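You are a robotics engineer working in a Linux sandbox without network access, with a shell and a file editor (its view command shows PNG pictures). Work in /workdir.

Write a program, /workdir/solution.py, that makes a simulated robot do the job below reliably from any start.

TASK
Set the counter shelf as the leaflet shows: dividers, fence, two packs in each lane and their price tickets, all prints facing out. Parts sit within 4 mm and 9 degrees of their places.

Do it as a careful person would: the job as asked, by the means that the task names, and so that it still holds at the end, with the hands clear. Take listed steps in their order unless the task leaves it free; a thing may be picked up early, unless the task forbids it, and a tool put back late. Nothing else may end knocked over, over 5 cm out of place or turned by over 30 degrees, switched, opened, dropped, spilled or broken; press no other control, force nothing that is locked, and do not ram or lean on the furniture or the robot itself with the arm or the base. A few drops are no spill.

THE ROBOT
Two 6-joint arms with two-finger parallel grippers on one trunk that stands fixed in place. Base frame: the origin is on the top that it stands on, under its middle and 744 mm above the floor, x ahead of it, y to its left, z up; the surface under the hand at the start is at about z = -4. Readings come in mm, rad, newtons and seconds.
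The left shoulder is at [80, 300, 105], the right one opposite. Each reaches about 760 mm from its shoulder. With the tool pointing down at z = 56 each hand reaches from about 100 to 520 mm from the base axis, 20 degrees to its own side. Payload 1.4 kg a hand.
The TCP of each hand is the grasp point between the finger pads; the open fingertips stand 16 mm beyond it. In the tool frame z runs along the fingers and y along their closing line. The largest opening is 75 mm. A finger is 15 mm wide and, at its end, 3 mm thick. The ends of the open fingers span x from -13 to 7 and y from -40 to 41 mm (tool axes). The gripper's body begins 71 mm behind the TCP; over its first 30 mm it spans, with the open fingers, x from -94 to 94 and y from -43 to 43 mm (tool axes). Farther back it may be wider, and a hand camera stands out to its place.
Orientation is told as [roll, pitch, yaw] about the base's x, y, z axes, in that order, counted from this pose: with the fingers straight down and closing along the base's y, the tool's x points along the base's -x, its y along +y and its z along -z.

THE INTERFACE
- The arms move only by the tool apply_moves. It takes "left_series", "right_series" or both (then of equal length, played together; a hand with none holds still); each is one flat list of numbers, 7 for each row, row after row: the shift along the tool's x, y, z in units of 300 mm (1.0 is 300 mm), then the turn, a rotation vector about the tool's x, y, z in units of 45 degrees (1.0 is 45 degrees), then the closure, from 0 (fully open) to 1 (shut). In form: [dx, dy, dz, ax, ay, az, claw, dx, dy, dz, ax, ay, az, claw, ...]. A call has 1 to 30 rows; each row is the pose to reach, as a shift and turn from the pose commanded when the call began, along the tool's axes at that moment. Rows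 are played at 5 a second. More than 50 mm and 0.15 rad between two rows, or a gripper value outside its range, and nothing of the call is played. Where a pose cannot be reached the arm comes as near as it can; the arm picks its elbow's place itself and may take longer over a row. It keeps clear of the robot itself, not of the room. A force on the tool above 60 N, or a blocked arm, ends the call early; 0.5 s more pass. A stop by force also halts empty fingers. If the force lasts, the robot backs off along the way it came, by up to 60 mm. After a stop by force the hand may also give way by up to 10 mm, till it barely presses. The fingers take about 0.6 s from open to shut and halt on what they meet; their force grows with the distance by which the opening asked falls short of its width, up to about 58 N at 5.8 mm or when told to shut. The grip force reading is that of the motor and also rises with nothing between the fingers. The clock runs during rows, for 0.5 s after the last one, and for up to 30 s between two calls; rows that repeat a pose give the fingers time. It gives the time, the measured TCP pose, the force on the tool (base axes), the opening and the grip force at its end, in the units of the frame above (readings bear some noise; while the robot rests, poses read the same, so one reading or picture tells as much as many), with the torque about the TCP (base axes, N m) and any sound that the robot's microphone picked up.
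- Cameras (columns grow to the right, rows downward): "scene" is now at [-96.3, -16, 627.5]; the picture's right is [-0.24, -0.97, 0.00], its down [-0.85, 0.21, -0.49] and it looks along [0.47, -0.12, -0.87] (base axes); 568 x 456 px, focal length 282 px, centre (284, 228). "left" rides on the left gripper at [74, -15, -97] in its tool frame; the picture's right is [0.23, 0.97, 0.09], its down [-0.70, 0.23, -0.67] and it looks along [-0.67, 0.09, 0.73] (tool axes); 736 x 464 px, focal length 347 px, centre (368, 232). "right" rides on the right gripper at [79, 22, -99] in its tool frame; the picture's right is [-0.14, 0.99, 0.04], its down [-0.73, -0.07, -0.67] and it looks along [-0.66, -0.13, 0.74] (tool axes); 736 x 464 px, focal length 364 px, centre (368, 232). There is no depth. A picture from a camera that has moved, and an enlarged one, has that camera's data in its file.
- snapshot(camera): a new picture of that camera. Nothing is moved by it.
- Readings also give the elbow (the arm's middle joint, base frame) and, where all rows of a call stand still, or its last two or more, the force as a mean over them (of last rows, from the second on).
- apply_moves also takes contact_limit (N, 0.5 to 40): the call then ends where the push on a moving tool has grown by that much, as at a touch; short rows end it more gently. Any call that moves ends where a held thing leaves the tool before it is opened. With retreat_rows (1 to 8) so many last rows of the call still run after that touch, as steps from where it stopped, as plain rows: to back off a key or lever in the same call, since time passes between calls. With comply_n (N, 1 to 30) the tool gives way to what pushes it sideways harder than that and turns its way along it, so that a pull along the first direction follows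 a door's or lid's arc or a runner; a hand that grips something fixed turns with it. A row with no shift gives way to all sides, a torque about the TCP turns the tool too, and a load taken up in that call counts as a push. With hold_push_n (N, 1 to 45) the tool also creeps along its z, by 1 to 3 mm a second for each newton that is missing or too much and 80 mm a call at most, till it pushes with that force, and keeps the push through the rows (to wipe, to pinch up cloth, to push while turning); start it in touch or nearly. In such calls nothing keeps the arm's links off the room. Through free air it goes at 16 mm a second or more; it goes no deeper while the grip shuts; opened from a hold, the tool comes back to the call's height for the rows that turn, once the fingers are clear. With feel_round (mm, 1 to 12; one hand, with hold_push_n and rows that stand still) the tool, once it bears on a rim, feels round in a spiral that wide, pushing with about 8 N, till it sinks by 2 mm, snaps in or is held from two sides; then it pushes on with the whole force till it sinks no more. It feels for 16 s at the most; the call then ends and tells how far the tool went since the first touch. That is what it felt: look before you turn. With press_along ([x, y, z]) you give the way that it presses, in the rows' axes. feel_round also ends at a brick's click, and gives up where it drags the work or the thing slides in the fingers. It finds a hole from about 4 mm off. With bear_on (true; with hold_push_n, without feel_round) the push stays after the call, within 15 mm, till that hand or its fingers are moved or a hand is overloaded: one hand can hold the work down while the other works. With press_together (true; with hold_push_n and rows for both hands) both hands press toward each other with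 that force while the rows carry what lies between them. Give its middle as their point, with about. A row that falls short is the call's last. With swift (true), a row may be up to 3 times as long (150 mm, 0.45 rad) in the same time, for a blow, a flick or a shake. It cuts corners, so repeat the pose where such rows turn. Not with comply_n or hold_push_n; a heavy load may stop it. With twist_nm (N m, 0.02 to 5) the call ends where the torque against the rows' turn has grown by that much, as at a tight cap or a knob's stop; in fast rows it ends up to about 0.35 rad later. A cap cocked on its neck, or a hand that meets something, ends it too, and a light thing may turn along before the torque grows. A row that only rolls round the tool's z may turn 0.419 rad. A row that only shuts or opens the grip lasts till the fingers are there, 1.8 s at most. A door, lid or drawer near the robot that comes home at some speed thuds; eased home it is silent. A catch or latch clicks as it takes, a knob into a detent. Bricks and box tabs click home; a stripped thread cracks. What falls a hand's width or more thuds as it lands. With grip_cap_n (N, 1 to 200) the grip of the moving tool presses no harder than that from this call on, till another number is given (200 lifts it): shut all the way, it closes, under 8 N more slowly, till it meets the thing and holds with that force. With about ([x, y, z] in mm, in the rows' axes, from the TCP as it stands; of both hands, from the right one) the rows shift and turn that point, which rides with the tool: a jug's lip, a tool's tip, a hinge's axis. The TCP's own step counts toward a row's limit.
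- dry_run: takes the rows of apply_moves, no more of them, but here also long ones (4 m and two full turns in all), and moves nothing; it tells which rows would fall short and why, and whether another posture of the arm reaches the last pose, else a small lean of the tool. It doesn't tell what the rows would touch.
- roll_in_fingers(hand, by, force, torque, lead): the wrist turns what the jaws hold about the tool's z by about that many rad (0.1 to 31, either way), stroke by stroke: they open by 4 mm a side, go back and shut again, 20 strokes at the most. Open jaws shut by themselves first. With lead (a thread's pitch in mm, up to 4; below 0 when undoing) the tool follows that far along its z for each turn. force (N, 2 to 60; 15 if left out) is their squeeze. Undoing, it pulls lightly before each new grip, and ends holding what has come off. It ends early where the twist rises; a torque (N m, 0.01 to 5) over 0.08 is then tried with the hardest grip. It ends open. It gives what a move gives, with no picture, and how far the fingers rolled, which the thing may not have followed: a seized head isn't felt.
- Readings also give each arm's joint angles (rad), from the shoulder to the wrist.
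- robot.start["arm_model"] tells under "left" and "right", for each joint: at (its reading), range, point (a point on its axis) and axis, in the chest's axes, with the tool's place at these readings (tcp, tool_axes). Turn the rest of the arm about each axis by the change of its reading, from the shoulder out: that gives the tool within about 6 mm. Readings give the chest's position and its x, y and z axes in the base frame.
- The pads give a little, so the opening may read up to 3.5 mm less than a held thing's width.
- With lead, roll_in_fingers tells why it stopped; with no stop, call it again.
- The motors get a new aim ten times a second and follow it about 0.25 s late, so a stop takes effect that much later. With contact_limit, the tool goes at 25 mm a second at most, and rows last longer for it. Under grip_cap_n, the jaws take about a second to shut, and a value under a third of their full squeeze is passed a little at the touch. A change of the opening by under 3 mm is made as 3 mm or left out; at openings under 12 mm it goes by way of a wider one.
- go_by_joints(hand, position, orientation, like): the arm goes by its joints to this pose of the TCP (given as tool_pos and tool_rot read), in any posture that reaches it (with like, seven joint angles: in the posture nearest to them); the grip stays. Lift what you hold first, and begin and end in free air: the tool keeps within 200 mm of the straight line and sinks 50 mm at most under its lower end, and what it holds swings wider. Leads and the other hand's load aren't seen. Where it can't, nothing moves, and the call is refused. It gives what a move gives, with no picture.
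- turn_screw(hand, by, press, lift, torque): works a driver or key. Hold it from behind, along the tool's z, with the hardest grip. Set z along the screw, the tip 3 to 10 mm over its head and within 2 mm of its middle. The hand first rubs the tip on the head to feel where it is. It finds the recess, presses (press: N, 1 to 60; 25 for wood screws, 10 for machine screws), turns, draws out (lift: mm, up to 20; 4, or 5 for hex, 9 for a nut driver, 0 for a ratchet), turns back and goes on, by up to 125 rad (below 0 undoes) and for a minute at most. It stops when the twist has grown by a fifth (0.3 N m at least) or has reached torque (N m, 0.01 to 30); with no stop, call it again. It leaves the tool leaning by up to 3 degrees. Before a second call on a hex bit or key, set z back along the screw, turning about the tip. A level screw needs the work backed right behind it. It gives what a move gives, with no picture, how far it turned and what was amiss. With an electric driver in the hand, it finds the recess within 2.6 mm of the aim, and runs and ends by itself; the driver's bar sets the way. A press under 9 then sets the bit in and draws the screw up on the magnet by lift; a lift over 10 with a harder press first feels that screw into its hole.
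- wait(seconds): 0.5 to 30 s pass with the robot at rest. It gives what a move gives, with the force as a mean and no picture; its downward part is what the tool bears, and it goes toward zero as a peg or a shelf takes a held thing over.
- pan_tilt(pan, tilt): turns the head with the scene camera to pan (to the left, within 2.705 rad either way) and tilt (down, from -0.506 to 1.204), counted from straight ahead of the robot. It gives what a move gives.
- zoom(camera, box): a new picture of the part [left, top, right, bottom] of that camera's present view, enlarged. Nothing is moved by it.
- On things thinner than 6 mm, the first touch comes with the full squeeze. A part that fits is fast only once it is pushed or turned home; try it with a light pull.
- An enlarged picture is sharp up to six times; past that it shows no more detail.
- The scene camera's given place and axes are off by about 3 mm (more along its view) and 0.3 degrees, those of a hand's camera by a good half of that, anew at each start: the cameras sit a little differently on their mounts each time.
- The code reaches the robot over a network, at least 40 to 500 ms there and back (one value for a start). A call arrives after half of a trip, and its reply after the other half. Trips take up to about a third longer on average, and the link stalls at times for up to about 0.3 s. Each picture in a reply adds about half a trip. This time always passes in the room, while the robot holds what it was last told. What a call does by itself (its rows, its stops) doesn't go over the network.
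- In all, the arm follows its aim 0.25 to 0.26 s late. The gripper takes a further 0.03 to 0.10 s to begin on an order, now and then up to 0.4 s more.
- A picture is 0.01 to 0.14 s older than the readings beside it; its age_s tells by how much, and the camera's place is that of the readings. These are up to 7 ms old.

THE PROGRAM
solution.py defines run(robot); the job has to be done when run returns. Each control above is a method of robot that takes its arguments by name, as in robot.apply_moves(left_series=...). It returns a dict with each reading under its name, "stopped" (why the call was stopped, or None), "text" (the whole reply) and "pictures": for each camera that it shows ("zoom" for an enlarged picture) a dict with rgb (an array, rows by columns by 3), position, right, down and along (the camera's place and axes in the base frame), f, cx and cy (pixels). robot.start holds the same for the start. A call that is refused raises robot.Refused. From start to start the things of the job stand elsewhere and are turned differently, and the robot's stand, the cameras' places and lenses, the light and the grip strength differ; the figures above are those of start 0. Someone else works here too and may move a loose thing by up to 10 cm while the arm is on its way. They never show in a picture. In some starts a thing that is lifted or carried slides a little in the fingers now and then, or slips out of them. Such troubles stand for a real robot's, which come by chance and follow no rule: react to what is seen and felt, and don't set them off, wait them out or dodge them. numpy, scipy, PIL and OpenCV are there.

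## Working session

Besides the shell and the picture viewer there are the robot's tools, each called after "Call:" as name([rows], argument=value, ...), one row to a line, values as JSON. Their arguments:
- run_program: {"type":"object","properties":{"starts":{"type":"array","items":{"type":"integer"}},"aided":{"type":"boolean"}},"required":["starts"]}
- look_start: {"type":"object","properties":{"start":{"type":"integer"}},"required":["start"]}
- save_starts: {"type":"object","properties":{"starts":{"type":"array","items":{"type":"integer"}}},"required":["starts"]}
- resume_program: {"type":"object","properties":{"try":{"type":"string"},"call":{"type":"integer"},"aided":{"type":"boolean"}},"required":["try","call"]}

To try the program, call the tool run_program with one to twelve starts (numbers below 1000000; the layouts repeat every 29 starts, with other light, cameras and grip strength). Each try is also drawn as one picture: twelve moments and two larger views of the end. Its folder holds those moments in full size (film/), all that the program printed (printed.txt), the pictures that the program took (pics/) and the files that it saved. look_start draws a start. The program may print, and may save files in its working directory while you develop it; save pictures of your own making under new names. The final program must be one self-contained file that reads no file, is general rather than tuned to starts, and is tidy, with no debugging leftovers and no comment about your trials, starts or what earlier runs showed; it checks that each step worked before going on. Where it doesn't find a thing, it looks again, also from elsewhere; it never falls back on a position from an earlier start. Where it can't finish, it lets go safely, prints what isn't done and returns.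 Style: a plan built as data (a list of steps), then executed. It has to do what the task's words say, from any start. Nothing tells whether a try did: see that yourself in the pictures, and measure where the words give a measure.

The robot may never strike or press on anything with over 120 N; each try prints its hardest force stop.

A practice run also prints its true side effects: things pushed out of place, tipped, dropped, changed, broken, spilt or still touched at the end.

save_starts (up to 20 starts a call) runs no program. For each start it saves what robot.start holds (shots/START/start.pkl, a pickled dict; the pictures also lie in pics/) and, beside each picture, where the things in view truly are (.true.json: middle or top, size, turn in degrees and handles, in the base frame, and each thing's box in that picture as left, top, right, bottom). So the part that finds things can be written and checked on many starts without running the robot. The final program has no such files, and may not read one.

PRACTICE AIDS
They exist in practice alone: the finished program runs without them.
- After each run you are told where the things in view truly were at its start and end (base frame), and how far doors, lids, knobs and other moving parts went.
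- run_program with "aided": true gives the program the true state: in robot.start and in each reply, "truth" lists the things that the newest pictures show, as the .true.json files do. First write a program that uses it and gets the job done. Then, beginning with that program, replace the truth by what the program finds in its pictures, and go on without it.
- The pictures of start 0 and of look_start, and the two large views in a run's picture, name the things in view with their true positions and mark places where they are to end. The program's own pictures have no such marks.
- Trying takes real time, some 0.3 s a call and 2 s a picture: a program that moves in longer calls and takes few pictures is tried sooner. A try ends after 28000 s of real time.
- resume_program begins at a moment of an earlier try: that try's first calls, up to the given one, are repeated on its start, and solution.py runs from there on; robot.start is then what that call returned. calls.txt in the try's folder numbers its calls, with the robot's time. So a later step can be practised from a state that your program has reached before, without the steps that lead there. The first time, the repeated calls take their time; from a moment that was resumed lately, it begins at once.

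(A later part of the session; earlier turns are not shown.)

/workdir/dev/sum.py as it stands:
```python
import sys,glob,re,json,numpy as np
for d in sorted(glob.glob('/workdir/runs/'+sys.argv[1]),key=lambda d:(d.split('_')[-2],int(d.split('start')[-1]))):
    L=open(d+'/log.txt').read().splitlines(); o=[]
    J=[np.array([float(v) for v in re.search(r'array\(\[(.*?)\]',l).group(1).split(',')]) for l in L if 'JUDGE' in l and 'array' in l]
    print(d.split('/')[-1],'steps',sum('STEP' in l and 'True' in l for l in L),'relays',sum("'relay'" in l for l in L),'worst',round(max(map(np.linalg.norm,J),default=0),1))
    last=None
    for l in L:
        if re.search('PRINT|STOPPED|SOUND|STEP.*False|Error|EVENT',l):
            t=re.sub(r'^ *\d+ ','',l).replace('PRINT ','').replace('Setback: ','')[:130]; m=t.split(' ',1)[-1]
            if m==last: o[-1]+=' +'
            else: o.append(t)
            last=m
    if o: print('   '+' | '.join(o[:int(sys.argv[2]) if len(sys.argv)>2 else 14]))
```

Call:
run_program(starts=[51,57,62,65,66,67,68,69,70,71,72,87], aided=true)

```text
start 51: the program ran to its end; ended at 1716 s after 1513 calls; force stops 0; side effects: none; picture: runs/043_start51/film.png
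truly, at the start (base frame, mm): counter shelf middle [293.0, 113.0, 56.0], turned -95.0 degrees; shelf divider middle [265.0, 386.0, 22.0], turned -99.0 degrees; shelf divider middle [257.0, 351.0, 22.0], turned -96.0 degrees; shelf divider middle [244.0, 312.0, 22.0], turned -90.0 degrees; front fence middle [192.0, 78.0, 17.0], turned -94.0 degrees; tape pack middle [496.0, 366.0, 32.0], turned 70.0 degrees; tape pack middle [233.0, 490.0, 32.0], turned 162.0 degrees; red price ticket middle [229.0, -136.0, 17.0], turned 86.0 degrees; crayon box middle [407.0, 275.0, 39.0], turned -147.0 degrees; crayon box middle [508.0, -256.0, 39.0], turned 96.0 degrees; yellow price ticket middle [197.0, -208.0, 17.0], turned 92.0 degrees; chalk box middle [386.0, -275.0, 36.0], turned -25.0 degrees; chalk box middle [70.0, -144.0, 36.0], turned 159.0 degrees; blue price ticket middle [175.0, -141.0, 17.0], turned 86.0 degrees; glue stick pack middle [408.0, 155.0, 38.0], turned -23.0 degrees; glue stick pack middle [414.0, 60.0, 38.0], turned 112.0 degrees
truly, at the end (base frame, mm): counter shelf middle [293.0, 113.0, 56.0], turned -95.0 degrees; shelf divider middle [319.0, 176.0, 32.0], turned -95.0 degrees; shelf divider middle [314.0, 111.0, 32.0], turned -95.0 degrees; shelf divider middle [308.0, 47.0, 32.0], turned -95.0 degrees; front fence middle [266.0, 115.0, 26.0], turned -94.0 degrees; tape pack middle [302.0, 210.0, 47.0], turned -95.0 degrees; tape pack middle [341.0, 206.0, 47.0], turned -94.0 degrees; red price ticket middle [245.0, 214.0, 26.0], turned -94.0 degrees; crayon box middle [337.0, 143.0, 55.0], turned -95.0 degrees; crayon box middle [296.0, 145.0, 55.0], turned -95.0 degrees; yellow price ticket middle [240.0, 149.0, 26.0], turned -94.0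 degrees; chalk box middle [292.0, 82.0, 51.0], turned -95.0 degrees; chalk box middle [331.0, 77.0, 51.0], turned -95.0 degrees; blue price ticket middle [235.0, 85.0, 26.0], turned -94.0 degrees; glue stick pack middle [286.0, 16.0, 53.0], turned -95.0 degrees; glue stick pack middle [325.0, 12.0, 53.0], turned -95.0 degrees
cpu 135 calls 1509
judge 15 ['orange ticket None']

start 57: the program ran to its end; ended at 1894 s after 2399 calls; force stops 0; side effects: none; picture: runs/043_start57/film.png
truly, at the start (base frame, mm): counter shelf middle [396.0, -120.0, 56.0], turned -177.0 degrees; shelf divider middle [241.0, 239.0, 22.0], turned -76.0 degrees; shelf divider middle [227.0, 207.0, 22.0], turned -82.0 degrees; shelf divider middle [214.0, 178.0, 22.0], turned -88.0 degrees; front fence middle [228.0, -51.0, 16.0], turned -82.0 degrees; tape pack middle [387.0, 107.0, 31.0], turned 65.0 degrees; tape pack middle [383.0, 292.0, 31.0], turned 108.0 degrees; red price ticket middle [293.0, -338.0, 16.0], turned 112.0 degrees; crayon box middle [294.0, 16.0, 39.0], turned 65.0 degrees; crayon box middle [617.0, -303.0, 39.0], turned 107.0 degrees; yellow price ticket middle [332.0, -337.0, 16.0], turned -83.0 degrees; chalk box middle [154.0, -70.0, 35.0], turned -26.0 degrees; chalk box middle [362.0, 197.0, 35.0], turned -26.0 degrees; blue price ticket middle [322.0, -267.0, 16.0], turned -82.0 degrees; glue stick pack middle [495.0, -256.0, 37.0], turned 36.0 degrees; glue stick pack middle [167.0, -238.0, 37.0], turned -71.0 degrees
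truly, at the end (base frame, mm): counter shelf middle [396.0, -123.0, 56.0], turned -178.0 degrees; shelf divider middle [330.0, -148.0, 31.0], turned -178.0 degrees; shelf divider middle [464.0, -142.0, 31.0], turned -178.0 degrees; shelf divider middle [397.0, -145.0, 31.0], turned -178.0 degrees; front fence middle [394.0, -95.0, 25.0], turned -178.0 degrees; tape pack middle [497.0, -119.0, 47.0], turned -178.0 degrees; tape pack middle [499.0, -162.0, 47.0], turned -177.0 degrees; red price ticket middle [494.0, -60.0, 25.0], turned -178.0 degrees; crayon box middle [431.0, -164.0, 55.0], turned -178.0 degrees; crayon box middle [432.0, -123.0, 55.0], turned -178.0 degrees; yellow price ticket middle [427.0, -63.0, 25.0], turned -178.0 degrees; chalk box middle [363.0, -124.0, 51.0], turned -178.0 degrees; chalk box middle [365.0, -167.0, 51.0], turned -177.0 degrees; blue price ticket middle [361.0, -66.0, 25.0], turned -178.0 degrees; glue stick pack middle [298.0, -169.0, 53.0], turned -177.0 degrees; glue stick pack middle [295.0, -127.0, 53.0], turned -177.0 degrees
cpu 162 calls 2395
judge 15 ['orange ticket None']

start 62: the program ran to its end; ended at 2396 s after 1933 calls; force stops 0; side effects: none; picture: runs/043_start62/film.png
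truly, at the start (base frame, mm): counter shelf middle [329.0, 58.0, 68.0], turned 88.0 degrees; shelf divider middle [244.0, 391.0, 30.0], turned -87.0 degrees; shelf divider middle [243.0, 346.0, 30.0], turned -93.0 degrees; shelf divider middle [233.0, 309.0, 30.0], turned -85.0 degrees; front fence middle [197.0, 83.0, 24.0], turned -93.0 degrees; tape pack middle [420.0, 305.0, 41.0], turned 124.0 degrees; tape pack middle [155.0, 464.0, 41.0], turned 147.0 degrees; red price ticket middle [248.0, -215.0, 24.0], turned -90.0 degrees; crayon box middle [433.0, -117.0, 50.0], turned 124.0 degrees; crayon box middle [348.0, -212.0, 50.0], turned -14.0 degrees; yellow price ticket middle [242.0, -137.0, 24.0], turned -93.0 degrees; chalk box middle [337.0, 316.0, 45.0], turned -97.0 degrees; chalk box middle [459.0, 168.0, 45.0], turned 29.0 degrees; blue price ticket middle [186.0, -220.0, 24.0], turned 87.0 degrees; glue stick pack middle [136.0, -59.0, 48.0], turned 86.0 degrees; glue stick pack middle [220.0, -66.0, 48.0], turned -8.0 degrees
truly, at the end (base frame, mm): counter shelf middle [329.0, 58.0, 68.0], turned 88.0 degrees; shelf divider middle [301.0, -14.0, 41.0], turned -92.0 degrees; shelf divider middle [306.0, 59.0, 41.0], turned -92.0 degrees; shelf divider middle [309.0, 132.0, 48.0], turned -92.0 degrees; front fence middle [360.0, 57.0, 35.0], turned -92.0 degrees; tape pack middle [323.0, -51.0, 58.0], turned 88.0 degrees; tape pack middle [277.0, -48.0, 58.0], turned 88.0 degrees; red price ticket middle [388.0, -53.0, 35.0], turned 88.0 degrees; crayon box middle [280.0, 24.0, 67.0], turned 88.0 degrees; crayon box middle [326.0, 23.0, 67.0], turned 89.0 degrees; yellow price ticket middle [391.0, 19.0, 35.0], turned 88.0 degrees; chalk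 box middle [330.0, 95.0, 63.0], turned 88.0 degrees; chalk box middle [283.0, 96.0, 63.0], turned 88.0 degrees; blue price ticket middle [394.0, 93.0, 35.0], turned 88.0 degrees; glue stick pack middle [287.0, 169.0, 65.0], turned 88.0 degrees; glue stick pack middle [333.0, 167.0, 65.0], turned 87.0 degrees
cpu 217 calls 1929
judge 14 ['divider ([-0.1, -0.5, 8.3], 0.0, 7)', 'orange ticket None']

start 65: the program ran to its end; ended at 1539 s after 1014 calls; force stops 0; side effects: none; picture: runs/043_start65/film.png
truly, at the start (base frame, mm): counter shelf middle [325.0, -63.0, 63.0], turned -79.0 degrees; shelf divider middle [171.0, 179.0, 26.0], turned -79.0 degrees; shelf divider middle [206.0, 141.0, 26.0], turned -76.0 degrees; shelf divider middle [199.0, 115.0, 26.0], turned -80.0 degrees; front fence middle [217.0, -115.0, 19.0], turned -82.0 degrees; tape pack middle [429.0, 35.0, 36.0], turned 113.0 degrees; tape pack middle [623.0, -364.0, 36.0], turned 11.0 degrees; red price ticket middle [295.0, -305.0, 19.0], turned -80.0 degrees; crayon box middle [408.0, 153.0, 45.0], turned -106.0 degrees; yellow price ticket middle [309.0, -389.0, 19.0], turned 100.0 degrees; chalk box middle [86.0, 158.0, 41.0], turned 94.0 degrees; chalk box middle [296.0, 135.0, 41.0], turned 23.0 degrees; blue price ticket middle [279.0, -400.0, 19.0], turned 82.0 degrees; glue stick pack middle [315.0, 328.0, 43.0], turned 71.0 degrees; glue stick pack middle [439.0, -458.0, 43.0], turned -67.0 degrees; orange price ticket middle [262.0, -304.0, 19.0], turned -75.0 degrees
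truly, at the end (base frame, mm): counter shelf middle [325.0, -63.0, 63.0], turned -79.0 degrees; shelf divider middle [362.0, -129.0, 36.0], turned -79.0 degrees; shelf divider middle [347.0, -58.0, 36.0], turned -79.0 degrees; shelf divider middle [333.0, 13.0, 36.0], turned -79.0 degrees; front fence middle [296.0, -69.0, 30.0], turned -79.0 degrees; tape pack middle [305.0, 45.0, 53.0], turned -79.0 degrees; tape pack middle [348.0, 53.0, 53.0], turned -79.0 degrees; red price ticket middle [244.0, 32.0, 30.0], turned -79.0 degrees; crayon box middle [318.0, -28.0, 62.0], turned -79.0 degrees; crayon box middle [363.0, -18.0, 62.0], turned -79.0 degrees; yellow price ticket middle [257.0, -39.0, 30.0], turned -79.0 degrees; chalk box middle [332.0, -99.0, 58.0], turned -80.0 degrees; chalk box middle [377.0, -89.0, 58.0], turned -79.0 degrees; blue price ticket middle [271.0, -110.0, 30.0], turned -79.0 degrees; glue stick pack middle [348.0, -168.0, 60.0], turned -78.0 degrees; glue stick pack middle [391.0, -161.0, 60.0], turned -80.0 degrees
cpu 130 calls 1010
judge 15 ['orange ticket None']

start 66: the program ran to its end; ended at 1705 s after 1869 calls; force stops 0; side effects: none; picture: runs/043_start66/film.png
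truly, at the start (base frame, mm): counter shelf middle [343.0, 172.0, 52.0], turned -107.0 degrees; shelf divider middle [202.0, 457.0, 20.0], turned -85.0 degrees; shelf divider middle [215.0, 420.0, 20.0], turned -85.0 degrees; shelf divider middle [225.0, 373.0, 20.0], turned -77.0 degrees; front fence middle [205.0, 175.0, 14.0], turned -82.0 degrees; tape pack middle [437.0, -210.0, 29.0], turned -38.0 degrees; tape pack middle [433.0, 6.0, 29.0], turned 49.0 degrees; red price ticket middle [269.0, -62.0, 14.0], turned -83.0 degrees; crayon box middle [367.0, 517.0, 36.0], turned 19.0 degrees; crayon box middle [134.0, -148.0, 36.0], turned -140.0 degrees; yellow price ticket middle [236.0, -61.0, 14.0], turned -100.0 degrees; chalk box middle [295.0, 419.0, 33.0], turned -129.0 degrees; chalk box middle [227.0, 540.0, 33.0], turned 123.0 degrees; blue price ticket middle [222.0, -138.0, 14.0], turned 92.0 degrees; glue stick pack middle [74.0, 461.0, 35.0], turned -45.0 degrees; glue stick pack middle [142.0, -53.0, 35.0], turned -177.0 degrees
truly, at the end (base frame, mm): counter shelf middle [343.0, 172.0, 52.0], turned -107.0 degrees; shelf divider middle [382.0, 227.0, 29.0], turned -107.0 degrees; shelf divider middle [363.0, 166.0, 29.0], turned -107.0 degrees; shelf divider middle [343.0, 105.0, 29.0], turned -107.0 degrees; front fence middle [317.0, 181.0, 23.0], turned -107.0 degrees; tape pack middle [410.0, 252.0, 44.0], turned -107.0 degrees; tape pack middle [372.0, 264.0, 44.0], turned -108.0 degrees; red price ticket middle [319.0, 280.0, 23.0], turned -107.0 degrees; crayon box middle [391.0, 190.0, 51.0], turned -108.0 degrees; crayon box middle [352.0, 203.0, 51.0], turned -108.0 degrees; yellow price ticket middle [299.0, 219.0, 23.0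], turned -108.0 degrees; chalk box middle [373.0, 131.0, 48.0], turned -107.0 degrees; chalk box middle [333.0, 140.0, 48.0], turned -107.0 degrees; blue price ticket middle [281.0, 158.0, 23.0], turned -108.0 degrees; glue stick pack middle [315.0, 81.0, 50.0], turned -107.0 degrees; glue stick pack middle [353.0, 70.0, 50.0], turned -107.0 degrees
cpu 147 calls 1865
judge 15 ['orange ticket None']

start 67: the program ran to its end; ended at 1428 s after 1206 calls; force stops 0; side effects: none; picture: runs/043_start67/film.png
truly, at the start (base frame, mm): counter shelf middle [335.0, -23.0, 62.0], turned -95.0 degrees; shelf divider middle [276.0, 288.0, 27.0], turned -90.0 degrees; shelf divider middle [265.0, 246.0, 27.0], turned -96.0 degrees; shelf divider middle [266.0, 223.0, 27.0], turned -92.0 degrees; front fence middle [222.0, 10.0, 21.0], turned -92.0 degrees; tape pack middle [157.0, 104.0, 37.0], turned -153.0 degrees; tape pack middle [437.0, -260.0, 37.0], turned 141.0 degrees; red price ticket middle [228.0, -291.0, 21.0], turned -82.0 degrees; crayon box middle [493.0, 145.0, 45.0], turned -103.0 degrees; crayon box middle [330.0, -345.0, 45.0], turned -101.0 degrees; yellow price ticket middle [276.0, -225.0, 21.0], turned -92.0 degrees; chalk box middle [370.0, 405.0, 41.0], turned -169.0 degrees; chalk box middle [308.0, 348.0, 41.0], turned 25.0 degrees; blue price ticket middle [239.0, -206.0, 21.0], turned -104.0 degrees; glue stick pack middle [472.0, -67.0, 43.0], turned -81.0 degrees; glue stick pack middle [143.0, -28.0, 43.0], turned -178.0 degrees
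truly, at the end (base frame, mm): counter shelf middle [335.0, -23.0, 62.0], turned -95.0 degrees; shelf divider middle [358.0, -25.0, 37.0], turned -95.0 degrees; shelf divider middle [351.0, -93.0, 37.0], turned -95.0 degrees; shelf divider middle [364.0, 43.0, 37.0], turned -95.0 degrees; front fence middle [307.0, -21.0, 31.0], turned -95.0 degrees; tape pack middle [387.0, 75.0, 53.0], turned -96.0 degrees; tape pack middle [345.0, 79.0, 53.0], turned -96.0 degrees; red price ticket middle [286.0, 85.0, 31.0], turned -95.0 degrees; crayon box middle [339.0, 12.0, 61.0], turned -96.0 degrees; crayon box middle [382.0, 7.0, 61.0], turned -95.0 degrees; yellow price ticket middle [280.0, 17.0, 31.0], turned -95.0 degrees; chalk box middle [376.0, -62.0, 57.0], turned -95.0 degrees; chalk box middle [333.0, -58.0, 57.0], turned -96.0 degrees; blue price ticket middle [273.0, -52.0, 31.0], turned -95.0 degrees; glue stick pack middle [328.0, -126.0, 59.0], turned -95.0 degrees; glue stick pack middle [368.0, -129.0, 59.0], turned -95.0 degrees
cpu 115 calls 1202
judge 15 ['orange ticket None']

start 68: the program ran to its end; ended at 1647 s after 1727 calls; force stops 0; side effects: none; picture: runs/043_start68/film.png
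truly, at the start (base frame, mm): counter shelf middle [374.0, -24.0, 52.0], turned -64.0 degrees; shelf divider middle [217.0, 176.0, 18.0], turned -90.0 degrees; shelf divider middle [219.0, 149.0, 18.0], turned -84.0 degrees; shelf divider middle [226.0, 123.0, 18.0], turned -78.0 degrees; front fence middle [239.0, -97.0, 12.0], turned -78.0 degrees; tape pack middle [425.0, 272.0, 28.0], turned 118.0 degrees; tape pack middle [416.0, 178.0, 28.0], turned -104.0 degrees; red price ticket middle [338.0, -302.0, 12.0], turned -78.0 degrees; crayon box middle [334.0, -517.0, 35.0], turned 172.0 degrees; crayon box middle [510.0, -359.0, 35.0], turned -37.0 degrees; yellow price ticket middle [355.0, -376.0, 12.0], turned 102.0 degrees; chalk box middle [324.0, 264.0, 32.0], turned -108.0 degrees; chalk box middle [601.0, -307.0, 32.0], turned -145.0 degrees; blue price ticket middle [306.0, -310.0, 12.0], turned 109.0 degrees; glue stick pack middle [401.0, -264.0, 33.0], turned 157.0 degrees; glue stick pack middle [153.0, 242.0, 33.0], turned 151.0 degrees
truly, at the end (base frame, mm): counter shelf middle [374.0, -24.0, 52.0], turned -64.0 degrees; shelf divider middle [421.0, -73.0, 28.0], turned -64.0 degrees; shelf divider middle [393.0, -15.0, 28.0], turned -64.0 degrees; shelf divider middle [365.0, 44.0, 28.0], turned -64.0 degrees; front fence middle [350.0, -36.0, 22.0], turned 116.0 degrees; tape pack middle [333.0, 65.0, 43.0], turned -64.0 degrees; tape pack middle [370.0, 82.0, 43.0], turned -64.0 degrees; red price ticket middle [281.0, 39.0, 22.0], turned -64.0 degrees; crayon box middle [397.0, 23.0, 51.0], turned -65.0 degrees; crayon box middle [361.0, 5.0, 51.0], turned -64.0 degrees; yellow price ticket middle [310.0, -19.0, 22.0], turned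 -64.0 degrees; chalk box middle [425.0, -35.0, 47.0], turned -64.0 degrees; chalk box middle [389.0, -53.0, 47.0], turned -64.0 degrees; blue price ticket middle [338.0, -78.0, 22.0], turned -64.0 degrees; glue stick pack middle [455.0, -93.0, 49.0], turned -64.0 degrees; glue stick pack middle [418.0, -110.0, 49.0], turned -64.0 degrees
cpu 130 calls 1723
judge 15 ['orange ticket None']

start 69: the program ran to its end; ended at 1584 s after 1497 calls; force stops 0; side effects: none; picture: runs/043_start69/film.png
truly, at the start (base frame, mm): counter shelf middle [317.0, -259.0, 60.0], turned -85.0 degrees; shelf divider middle [207.0, 25.0, 24.0], turned -70.0 degrees; shelf divider middle [228.0, -14.0, 24.0], turned -89.0 degrees; shelf divider middle [220.0, -79.0, 24.0], turned -83.0 degrees; front fence middle [216.0, -283.0, 18.0], turned -85.0 degrees; tape pack middle [479.0, -406.0, 34.0], turned -49.0 degrees; tape pack middle [444.0, -265.0, 34.0], turned 116.0 degrees; red price ticket middle [252.0, -499.0, 18.0], turned 96.0 degrees; crayon box middle [169.0, -395.0, 43.0], turned 81.0 degrees; crayon box middle [144.0, -550.0, 43.0], turned -96.0 degrees; yellow price ticket middle [268.0, -571.0, 18.0], turned 94.0 degrees; chalk box middle [409.0, -29.0, 38.0], turned 179.0 degrees; chalk box middle [453.0, 73.0, 38.0], turned 29.0 degrees; blue price ticket middle [299.0, -589.0, 18.0], turned 96.0 degrees; glue stick pack middle [129.0, -133.0, 41.0], turned 160.0 degrees; orange price ticket middle [290.0, -496.0, 18.0], turned 95.0 degrees
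truly, at the end (base frame, mm): counter shelf middle [317.0, -259.0, 60.0], turned -85.0 degrees; shelf divider middle [341.0, -257.0, 34.0], turned -86.0 degrees; shelf divider middle [335.0, -187.0, 34.0], turned -86.0 degrees; shelf divider middle [347.0, -327.0, 34.0], turned -86.0 degrees; front fence middle [288.0, -262.0, 28.0], turned -86.0 degrees; tape pack middle [353.0, -150.0, 51.0], turned -85.0 degrees; tape pack middle [309.0, -154.0, 51.0], turned -86.0 degrees; red price ticket middle [248.0, -159.0, 28.0], turned -86.0 degrees; crayon box middle [315.0, -224.0, 59.0], turned -85.0 degrees; crayon box middle [359.0, -219.0, 59.0], turned -85.0 degrees; yellow price ticket middle [254.0, -229.0, 28.0], turned -86.0 degrees; chalk box middle [366.0, -291.0, 55.0], turned -85.0 degrees; chalk box middle [320.0, -294.0, 55.0], turned -86.0 degrees; blue price ticket middle [260.0, -299.0, 28.0], turned -86.0 degrees; glue stick pack middle [369.0, -360.0, 57.0], turned -85.0 degrees; glue stick pack middle [327.0, -364.0, 57.0], turned -86.0 degrees
cpu 141 calls 1493
judge 15 ['orange ticket None']

start 70: the program ran to its end; ended at 1468 s after 1090 calls; force stops 0; side effects: none; picture: runs/043_start70/film.png
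truly, at the start (base frame, mm): counter shelf middle [323.0, -107.0, 58.0], turned -91.0 degrees; shelf divider middle [250.0, 170.0, 25.0], turned -91.0 degrees; shelf divider middle [240.0, 122.0, 25.0], turned -88.0 degrees; shelf divider middle [234.0, 98.0, 25.0], turned -93.0 degrees; front fence middle [223.0, -135.0, 19.0], turned -88.0 degrees; tape pack middle [465.0, -126.0, 34.0], turned 100.0 degrees; tape pack middle [251.0, 260.0, 34.0], turned -110.0 degrees; red price ticket middle [238.0, -360.0, 19.0], turned -86.0 degrees; crayon box middle [350.0, -521.0, 42.0], turned -37.0 degrees; crayon box middle [504.0, 121.0, 42.0], turned -150.0 degrees; yellow price ticket middle [275.0, -354.0, 19.0], turned -88.0 degrees; chalk box middle [396.0, -371.0, 38.0], turned 28.0 degrees; chalk box middle [117.0, -104.0, 38.0], turned 13.0 degrees; glue stick pack middle [489.0, -488.0, 40.0], turned -68.0 degrees; glue stick pack middle [456.0, 182.0, 40.0], turned 79.0 degrees; tester sign middle [451.0, 375.0, 53.0], turned -88.0 degrees
truly, at the end (base frame, mm): counter shelf middle [323.0, -107.0, 58.0], turned -91.0 degrees; shelf divider middle [343.0, -172.0, 34.0], turned -91.0 degrees; shelf divider middle [345.0, -108.0, 34.0], turned -91.0 degrees; shelf divider middle [345.0, -43.0, 34.0], turned -91.0 degrees; front fence middle [296.0, -106.0, 28.0], turned -91.0 degrees; tape pack middle [326.0, -10.0, 49.0], turned -91.0 degrees; tape pack middle [366.0, -10.0, 49.0], turned -92.0 degrees; red price ticket middle [269.0, -10.0, 28.0], turned -91.0 degrees; crayon box middle [365.0, -76.0, 57.0], turned -91.0 degrees; crayon box middle [325.0, -75.0, 57.0], turned -91.0 degrees; yellow price ticket middle [268.0, -74.0, 28.0], turned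 -91.0 degrees; chalk box middle [324.0, -140.0, 53.0], turned -91.0 degrees; chalk box middle [364.0, -139.0, 53.0], turned -91.0 degrees; blue price ticket middle [267.0, -138.0, 28.0], turned -91.0 degrees; glue stick pack middle [363.0, -204.0, 55.0], turned -92.0 degrees; glue stick pack middle [322.0, -205.0, 55.0], turned -91.0 degrees
cpu 129 calls 1086
judge 15 ['orange ticket None']

start 71: the program ran to its end; ended at 1476 s after 1245 calls; force stops 0; side effects: none; picture: runs/043_start71/film.png
truly, at the start (base frame, mm): counter shelf middle [396.0, -159.0, 57.0], turned 1.0 degrees; shelf divider middle [260.0, 44.0, 24.0], turned -88.0 degrees; shelf divider middle [261.0, 7.0, 24.0], turned -88.0 degrees; shelf divider middle [264.0, -20.0, 24.0], turned -86.0 degrees; front fence middle [235.0, -249.0, 18.0], turned -88.0 degrees; tape pack middle [98.0, -12.0, 33.0], turned -86.0 degrees; tape pack middle [413.0, -285.0, 33.0], turned -9.0 degrees; crayon box middle [93.0, -100.0, 41.0], turned -6.0 degrees; crayon box middle [457.0, -24.0, 41.0], turned -144.0 degrees; yellow price ticket middle [277.0, -544.0, 18.0], turned 100.0 degrees; chalk box middle [387.0, 63.0, 37.0], turned 74.0 degrees; chalk box middle [256.0, -642.0, 37.0], turned -171.0 degrees; blue price ticket middle [252.0, -547.0, 18.0], turned -88.0 degrees; glue stick pack middle [397.0, -383.0, 39.0], turned -143.0 degrees; glue stick pack middle [339.0, -312.0, 39.0], turned 121.0 degrees; orange swirl top middle [403.0, 314.0, 14.0], turned 137.0 degrees
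truly, at the end (base frame, mm): counter shelf middle [396.0, -158.0, 57.0], turned 1.0 degrees; front fence middle [396.0, -185.0, 27.0], turned 1.0 degrees; tape pack middle [301.0, -159.0, 48.0], turned 1.0 degrees; tape pack middle [300.0, -120.0, 48.0], turned 1.0 degrees; red price ticket middle [301.0, -216.0, 27.0], turned 1.0 degrees; crayon box middle [364.0, -118.0, 56.0], turned 1.0 degrees; crayon box middle [363.0, -158.0, 56.0], turned 2.0 degrees; yellow price ticket middle [365.0, -215.0, 27.0], turned 1.0 degrees; chalk box middle [429.0, -157.0, 52.0], turned 1.0 degrees; chalk box middle [427.0, -116.0, 52.0], turned 1.0 degrees; blue price ticket middle [429.0, -213.0, 27.0], turned 1.0 degrees; glue stick pack middle [492.0, -116.0, 54.0], turned 1.0 degrees; glue stick pack middle [491.0, -155.0, 54.0], turned 1.0 degrees; orange price ticket middle [493.0, -212.0, 27.0], turned 1.0 degrees
cpu 126 calls 1241
judge 15 ['orange ticket None']

start 72: the program ran to its end; ended at 1713 s after 1783 calls; force stops 0; side effects: none; picture: runs/043_start72/film.png
truly, at the start (base frame, mm): counter shelf middle [275.0, -392.0, 55.0], turned -115.0 degrees; shelf divider middle [199.0, -138.0, 21.0], turned -99.0 degrees; shelf divider middle [196.0, -168.0, 21.0], turned -101.0 degrees; shelf divider middle [187.0, -216.0, 21.0], turned -99.0 degrees; front fence middle [118.0, -423.0, 15.0], turned -99.0 degrees; tape pack middle [176.0, -793.0, 30.0], turned -77.0 degrees; tape pack middle [-11.0, -653.0, 30.0], turned 94.0 degrees; red price ticket middle [90.0, -642.0, 15.0], turned -99.0 degrees; crayon box middle [487.0, -232.0, 38.0], turned -10.0 degrees; crayon box middle [295.0, -40.0, 38.0], turned 123.0 degrees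; yellow price ticket middle [104.0, -720.0, 15.0], turned -98.0 degrees; chalk box middle [14.0, -492.0, 34.0], turned 55.0 degrees; chalk box middle [230.0, -724.0, 34.0], turned -18.0 degrees; blue price ticket middle [124.0, -727.0, 15.0], turned 81.0 degrees; glue stick pack middle [94.0, -60.0, 36.0], turned 49.0 degrees; glue stick pack middle [367.0, -217.0, 36.0], turned -80.0 degrees
truly, at the end (base frame, mm): counter shelf middle [275.0, -392.0, 55.0], turned -115.0 degrees; shelf divider middle [295.0, -401.0, 30.0], turned -115.0 degrees; shelf divider middle [323.0, -341.0, 30.0], turned -115.0 degrees; shelf divider middle [267.0, -462.0, 30.0], turned -115.0 degrees; front fence middle [250.0, -380.0, 24.0], turned -115.0 degrees; tape pack middle [318.0, -302.0, 46.0], turned -115.0 degrees; tape pack middle [356.0, -319.0, 46.0], turned -115.0 degrees; red price ticket middle [266.0, -276.0, 24.0], turned -115.0 degrees; crayon box middle [329.0, -380.0, 54.0], turned -115.0 degrees; crayon box middle [291.0, -361.0, 54.0], turned -117.0 degrees; yellow price ticket middle [238.0, -336.0, 24.0], turned -115.0 degrees; chalk box middle [299.0, -440.0, 50.0], turned -115.0 degrees; chalk box middle [262.0, -422.0, 50.0], turned -116.0 degrees; blue price ticket middle [208.0, -397.0, 24.0], turned -115.0 degrees; glue stick pack middle [234.0, -482.0, 52.0], turned -116.0 degrees; glue stick pack middle [270.0, -500.0, 52.0], turned -115.0 degrees
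cpu 136 calls 1779
judge 15 ['orange ticket None']

start 87: the program ran to its end; ended at 1585 s after 1913 calls; force stops 0; side effects: none; picture: runs/043_start87/film.png
truly, at the start (base frame, mm): counter shelf middle [297.0, -155.0, 56.0], turned 176.0 degrees; shelf divider middle [192.0, 202.0, 23.0], turned -93.0 degrees; shelf divider middle [203.0, 166.0, 23.0], turned -94.0 degrees; shelf divider middle [196.0, 133.0, 23.0], turned -89.0 degrees; front fence middle [140.0, -96.0, 17.0], turned -94.0 degrees; tape pack middle [251.0, -270.0, 33.0], turned 116.0 degrees; tape pack middle [66.0, 111.0, 33.0], turned 29.0 degrees; crayon box middle [-25.0, -228.0, 40.0], turned 33.0 degrees; crayon box middle [410.0, -415.0, 40.0], turned 101.0 degrees; yellow price ticket middle [147.0, -311.0, 17.0], turned -98.0 degrees; chalk box middle [231.0, 269.0, 36.0], turned -44.0 degrees; chalk box middle [66.0, -142.0, 36.0], turned 41.0 degrees; glue stick pack middle [293.0, 123.0, 38.0], turned 116.0 degrees; glue stick pack middle [198.0, -506.0, 38.0], turned 161.0 degrees; orange price ticket middle [176.0, -322.0, 17.0], turned 86.0 degrees; tester sign middle [433.0, 383.0, 53.0], turned -94.0 degrees
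truly, at the end (base frame, mm): counter shelf middle [297.0, -156.0, 56.0], turned 176.0 degrees; shelf divider middle [359.0, -180.0, 33.0], turned 176.0 degrees; shelf divider middle [232.0, -173.0, 33.0], turned 176.0 degrees; shelf divider middle [296.0, -176.0, 33.0], turned 176.0 degrees; front fence middle [298.0, -129.0, 27.0], turned 176.0 degrees; tape pack middle [391.0, -203.0, 48.0], turned 176.0 degrees; tape pack middle [393.0, -163.0, 48.0], turned 176.0 degrees; red price ticket middle [396.0, -106.0, 27.0], turned 176.0 degrees; crayon box middle [329.0, -159.0, 55.0], turned 176.0 degrees; crayon box middle [327.0, -199.0, 55.0], turned 177.0 degrees; yellow price ticket middle [332.0, -102.0, 27.0], turned 176.0 degrees; chalk box middle [264.0, -193.0, 51.0], turned 177.0 degrees; chalk box middle [265.0, -155.0, 51.0], turned 176.0 degrees; blue price ticket middle [268.0, -98.0, 27.0], turned 176.0 degrees; glue stick pack middle [201.0, -150.0, 53.0], turned 176.0 degrees; glue stick pack middle [198.0, -190.0, 53.0], turned 176.0 degrees
cpu 148 calls 1909
judge 15 ['orange ticket None']
```

```bash
cd /workdir && cp -r src dev/old/src_043 && python dev/sum.py '043_*' 24 | cut -c1-220; cat dev/lg.sh
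```

```text
043_start51 steps 16 relays 8 worst 2.1
   c1509 The shelf is set as the leaflet shows.
043_start57 steps 16 relays 4 worst 2.6
   c239 the hand's camera doesn't find the shelf. + + + + + | c2395 The shelf is set as the leaflet shows.
043_start62 steps 17 relays 4 worst 8.3
   c301 the divider doesn't go into its place. + + | c802 STOPPED stopped in row 18 (left hand): the held thing left the tool; the commanded pose is now the measured one | c802 the left arm: stopped in row 18 (left hand)
043_start65 steps 16 relays 3 worst 2.5
   c1010 The shelf is set as the leaflet shows.
043_start66 steps 16 relays 7 worst 2.6
   c1865 The shelf is set as the leaflet shows.
043_start67 steps 16 relays 0 worst 1.9
   c1202 The shelf is set as the leaflet shows.
043_start68 steps 16 relays 3 worst 2.5
   c1330 the left arm: it fell short. | c1723 The shelf is set as the leaflet shows.
043_start69 steps 16 relays 5 worst 2.4
   c1493 The shelf is set as the leaflet shows.
043_start70 steps 16 relays 4 worst 2.0
   c1086 The shelf is set as the leaflet shows.
043_start71 steps 16 relays 3 worst 2.0
   c1241 The shelf is set as the leaflet shows.
043_start72 steps 16 relays 4 worst 2.1
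   c1779 The shelf is set as the leaflet shows.
043_start87 steps 16 relays 6 worst 2.5
   c1478 no way is found to bring the yellow ticket to its place. + + + + | c1506 STEP ticket yellow False | c1909 The shelf is set as the leaflet shows.
#!/bin/bash
# lg.sh run c0 c1 [pattern]
awk -v a=$2 -v b=$3 '{n=substr($2,2)+0} n>=a&&n<=b' /workdir/runs/$1/log.txt | grep -E "${4:-.}" | sed -E 's/ +/ /g; s/\[ /[/g' | cut -c1-170
```

```bash
cd /workdir && grep -nE "MOVE divider|STEP divider|PRINT|refit divider" runs/043_start62/log.txt | cut -c1-230 | head -70
```

```text
2:    30 c123 MOVE divider ('left', 'shelf', 1.7, [245.0, 392.0], [305.0, -15.0], 'z', [-0.17, 0.0, -0.98], 'y', [0.0, 1.0, 0.0])
11:    70 c214 MOVE divider ('left', 'shelf', 1.4, [245.0, 392.0], [305.0, -15.0], 'z', [-0.17, 0.0, -0.98], 'y', [0.0, 1.0, 0.0])
15:    86 c219   refit divider True #11 s0.79/116 [-0.6  0.3  0.5  0.   0.  -0.2] front 0.0 False ERR [-0.7  3.1  0.5] t0
18:    89 c221   refit divider True #12 s0.65/112 [ 0.2 -0.3  0.1 -0.  -0.   0. ] front 0.0 False ERR [-1.   2.9  0.6] t0
21:    93 c223   refit divider True #13 s0.53/114 [-0.3 -0.1 -0.2 -0.   0.  -0.1] front 0.0 False ERR [-1.2  3.2  0.4] t0
132:   233 c301 PRINT Setback: the divider doesn't go into its place.
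175:   286 c334   refit divider True #39 s0.67/84 [-0.1 -0.1 -0.   0.   0.   0. ] front 0.0 [-73.6  23.2  42.1  -0.    0.  -90. ] ERR [-0.3 -2.4 -0.1] t0
176:   286 c334 STEP divider None True
177:   286 c356 MOVE divider ('left', 'shelf', 1.9, [244.0, 347.0], [308.0, 59.0], 'z', [0.0, 0.0, -1.0], 'y', [0.0, -1.0, 0.0])
181:   295 c361   refit divider True #41 s0.90/81 [-0.   0.3  0.1 -0.   0.  -0.1] front 0.0 False ERR [-0.3  2.6  0.1] t0
184:   298 c363   refit divider True #42 s0.81/76 [ 0.2  0.   0.  -0.  -0.  -0.1] front 0.0 False ERR [-0.3  2.4  0.1] t0
187:   302 c365   refit divider True #43 s0.76/90 [ 0.3 -0.5  0.  -0.  -0.   0.1] front 0.0 False ERR [-0.8  2.2  0.2] t0
298:   439 c443 PRINT Setback: the divider doesn't go into its place.
326:   482 c467   refit divider True #73 s0.84/59 [ 0. -0. -0. -0. -0.  0.] front 0.0 [-0.4 24.3 44.8  0.3  0.4 89.9] ERR [-0.5 -0.8  2.6] t0
327:   482 c469 MOVE divider ('left', 'shelf', 1.7, [307.0, 58.0], [308.0, 59.0], 'z', [0.17, 0.0, -0.98], 'y', [0.0, -1.0, 0.0])
331:   486 c474   refit divider True #75 s0.91/95 [-2.5  0.8 -0.   0.   0.  -0.1] front 0.0 [ 0.4 26.8 44.8  0.3  0.4 89.8] ERR [0.3 1.7 2.6] t0
334:   490 c476   refit divider True #76 s0.78/97 [ 0.1 -0.4  0.   0.  -0.  -0.1] front 0.0 [ 0.  26.7 44.8  0.3  0.4 89.7] ERR [-0.1  1.6  2.6] t0
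337:   494 c478   refit divider True #77 s0.71/101 [-0.1  0.  -0.   0.   0.  -0.1] front 0.0 [ 0.  26.8 44.8  0.3  0.4 89.6] ERR [-0.1  1.7  2.6] t0
368:   536 c504   refit divider True #83 s0.89/114 [ 0.2 -0.1  0.  -0.  -0.  -0.1] front 0.0 [-0.5 25.2 44.7  0.4  0.2 89.9] ERR [-0.6  2.1  2.5] t0
369:   536 c506 MOVE divider ('left', 'shelf', 1.9, [306.0, 58.0], [308.0, 59.0], 'z', [0.17, 0.0, -0.98], 'y', [0.0, -1.0, 0.0])
373:   540 c511   refit divider True #85 s0.91/95 [ 0.1  0.   0.  -0.  -0.  -0.2] front 0.0 [-0.4 25.2 44.7  0.4  0.2 89.7] ERR [-0.6  2.1  2.5] t0
376:   543 c513   refit divider True #86 s0.78/97 [ 0.3  0.1  0.  -0.  -0.   0.1] front 0.0 [-0.3 24.9 44.8  0.4  0.2 89.8] ERR [-0.5  1.8  2.6] t0
379:   547 c515   refit divider True #87 s0.72/102 [-0.3  0.2 -0.   0.   0.   0. ] front 0.0 [-0.1 25.2 44.7  0.3  0.2 89.8] ERR [-0.3  2.1  2.5] t0
410:   588 c541   refit divider True #93 s0.90/118 [ 0.2  0.   0.  -0.  -0.  -0.1] front 0.0 [-0.2 25.  44.4  0.3  0.1 89.8] ERR [-0.4  1.9  2.2] t0
411:   588 c541 STEP divider None True
412:   588 c551 MOVE divider ('left', 'shelf', 2.0, [234.0, 309.0], [311.0, 132.0], 'z', [0.0, 0.0, -1.0], 'y', [0.0, 1.0, 0.0])
416:   595 c556   refit divider True #95 s0.83/99 [-0.1  0.4  0.1 -0.  -0.   0.2] front 0.0 False ERR [-0.6  2.5  0.3] t0
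419:   599 c558   refit divider True #96 s0.66/93 [-0.2 -0.2 -0.1 -0.   0.   0. ] front 0.0 False ERR [-0.8  2.7  0.1] t0
422:   603 c560   refit divider True #97 s0.64/110 [ 0.2  0.2  0.  -0.  -0.  -0.1] front 0.0 False ERR [-0.6  2.5  0.2] t0
528:   736 c635 PRINT Setback: the divider doesn't go into its place.
648:   880 c719   refit divider True #146 s0.52/38 [ 0.2  1.1  0.  -0.  -0.   0.3] front 0.0 [ 74.8  23.   42.1  -0.    0.  -89.7] ERR [ 1.2  0.3 -7.1] t7
649:   880 c719 STEP divider None True
657:   927 c741   refit divider True #153 s0.28/168 [ 0.2  1.   0.  -0.  -0.   0.2] front 0.0 [ 75.1  23.   42.2  -0.    0.1 -89.7] ERR [ 1.6  0.3 -7. ] t7
658:   927 c741   refit divider True #154 s0.50/161 [-0.2 -0.2 -0.1  0.   0.  -0. ] front 0.0 [-0.4 25.2 44.3  0.3  0.1 89.7] ERR [-0.6  2.1  2.1] t0
659:   927 c741   refit divider True #155 s0.77/114 [-0. -0. -0.  0.  0.  0.] front 0.0 [-73.6  23.2  42.1  -0.    0.  -90. ] ERR [-0.4 -2.4 -0.1] t0
660:   927 c743 MOVE divider ('left', 'shelf', 1.8, [306.0, 58.0], [308.0, 59.0], 'z', [0.17, 0.0, -0.98], 'y', [0.0, -1.0, 0.0])
664:   936 c748   refit divider True #157 s0.92/82 [-0.1  0.2 -0.  -0.   0.   0.1] front 0.0 [-0.2 25.3 44.3  0.3  0.1 89.9] ERR [-0.4  2.2  2.1] t0
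667:   939 c750   refit divider True #158 s0.75/101 [ 0.7  0.4  0.  -0.  -0.  -0.1] front 0.0 [ 0.2 24.6 44.4  0.3  0.1 89.8] ERR [0.  1.5 2.2] t0
670:   943 c752   refit divider True #159 s0.71/102 [-0.5 -0.3 -0.   0.   0.  -0.1] front 0.0 [-0.1 25.1 44.3  0.3  0.1 89.6] ERR [-0.3  2.   2.1] t0
706:   988 c781   refit divider True #166 s0.91/117 [ 0.2 -0.   0.  -0.  -0.  -0. ] front 0.0 [-0.4 24.6 43.7  0.3  0.5 90. ] ERR [-0.6  1.5  1.5] t0
707:   988 c781 STEP divider None True
710:  1000 c786   refit divider False #168 s0.14/169 [ 0.5 -3.5  0.1  0.   0.  -0.1] front 0.0 [ 75.1  23.   42.2  -0.    0.1 -89.7] ERR [ 1.6  0.3 -7. ] t7
711:  1000 c786   refit divider True #169 s0.51/132 [-0. -0. -0. -0. -0. -0.] front 0.0 [-0.5 24.7 43.7  0.3  0.5 89.9] ERR [-0.6  1.5  1.5] t0
712:  1000 c786   refit divider True #170 s0.70/75 [-0.2 -0.   0.   0.  -0.   0. ] front 0.0 [-73.6  23.4  42.1  -0.    0.  -90. ] ERR [-0.4 -2.2 -0.1] t0
728:  1028 c802 PRINT Setback: the left arm: stopped in row 18 (left hand): the held thing left the tool; the commanded pose is now the measured one.
729:  1028 c802 PRINT The fence has slipped out of the fingers.
777:  1130 c852   refit divider True #192 s0.41/156 [-0.2  0.2  0.  -0.  -0.   0.1] front 0.0 [ 75.4  23.2  42.2  -0.1   0.1 -89.6] ERR [ 1.8  0.6 -7. ] t7
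778:  1130 c852   refit divider True #193 s0.58/158 [ 0.4 -0.   0.  -0.   0.  -0. ] front 0.0 [-0.5 24.3 43.7  0.3  0.5 89.9] ERR [-0.7  1.2  1.5] t0
779:  1130 c852   refit divider True #194 s0.68/150 [-0.3  0.  -0.   0.  -0.   0. ] front 0.0 [-73.6  23.7  42.1  -0.   -0.  -90. ] ERR [-0.4 -1.9 -0.1] t0
963:  1426 c1095 PRINT Setback: the hand's camera doesn't find the shelf.
1044:  1559 c1168   refit divider True #273 s0.54/54 [ 0.2  0.1  0.  -0.  -0.   0. ] front 0.0 [ 75.5  23.1  42.2  -0.1   0.1 -89.6] ERR [ 1.9  0.4 -7. ] t7
1045:  1559 c1168   refit divider True #274 s0.73/44 [-0.  0. -0.  0.  0.  0.] front 0.0 [-0.5 24.3 43.7  0.4  0.5 89.9] ERR [-0.6  1.2  1.5] t0
1046:  1559 c1168   refit divider True #275 s0.67/36 [-0.  0. -0.  0.  0.  0.] front 0.0 [-73.6  23.7  42.1  -0.   -0.  -90. ] ERR [-0.4 -1.8 -0.1] t0
1212:  1821 c1397 PRINT Setback: the right arm: stopped in row 8 (right hand): the held thing left the tool; the commanded pose is now the measured one.
1213:  1821 c1397 PRINT The orange pack has slipped out of the fingers.
1353:  2068 c1533   refit divider None #355 s0.81/14 [-0.  -0.1 -0.   0.   0.  -0. ] front 0.0 [ 75.5  23.1  42.2  -0.1   0.1 -89.6] ERR [ 1.9  0.4 -7. ] t7
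1354:  2068 c1533   refit divider True #356 s0.90/35 [ 0. -0. -0.  0.  0. -0.] front 0.0 [-0.5 24.3 43.7  0.4  0.5 89.9] ERR [-0.7  1.2  1.5] t0
1355:  2068 c1533   refit divider True #357 s0.65/36 [-0.  0. -0.  0.  0.  0.] front 0.0 [-73.6  23.8  42.   -0.   -0.  -90. ] ERR [-0.4 -1.8 -0.1] t0
1504:  2281 c1858 PRINT Setback: the hand's camera doesn't find the shelf.
1588:  2391 c1927   refit divider True #430 s0.56/39 [-0. -0. -0.  0.  0.  0.] front 0.0 [ 75.5  23.1  42.2  -0.1   0.1 -89.6] ERR [ 1.9  0.4 -7. ] t7
1589:  2391 c1927   refit divider True #431 s0.63/59 [-0.   0.1 -0.  -0.  -0.   0. ] front 0.0 [-0.4 24.4 43.7  0.4  0.5 89.9] ERR [-0.6  1.3  1.5] t0
1590:  2391 c1927   refit divider True #432 s0.73/43 [ 0.1 -0.   0.   0.  -0.  -0. ] front 0.0 [-73.7  23.7  42.1  -0.   -0.  -90. ] ERR [-0.4 -1.9 -0.1] t0
1604:  2394 c1929 PRINT The shelf is set as the leaflet shows.
```

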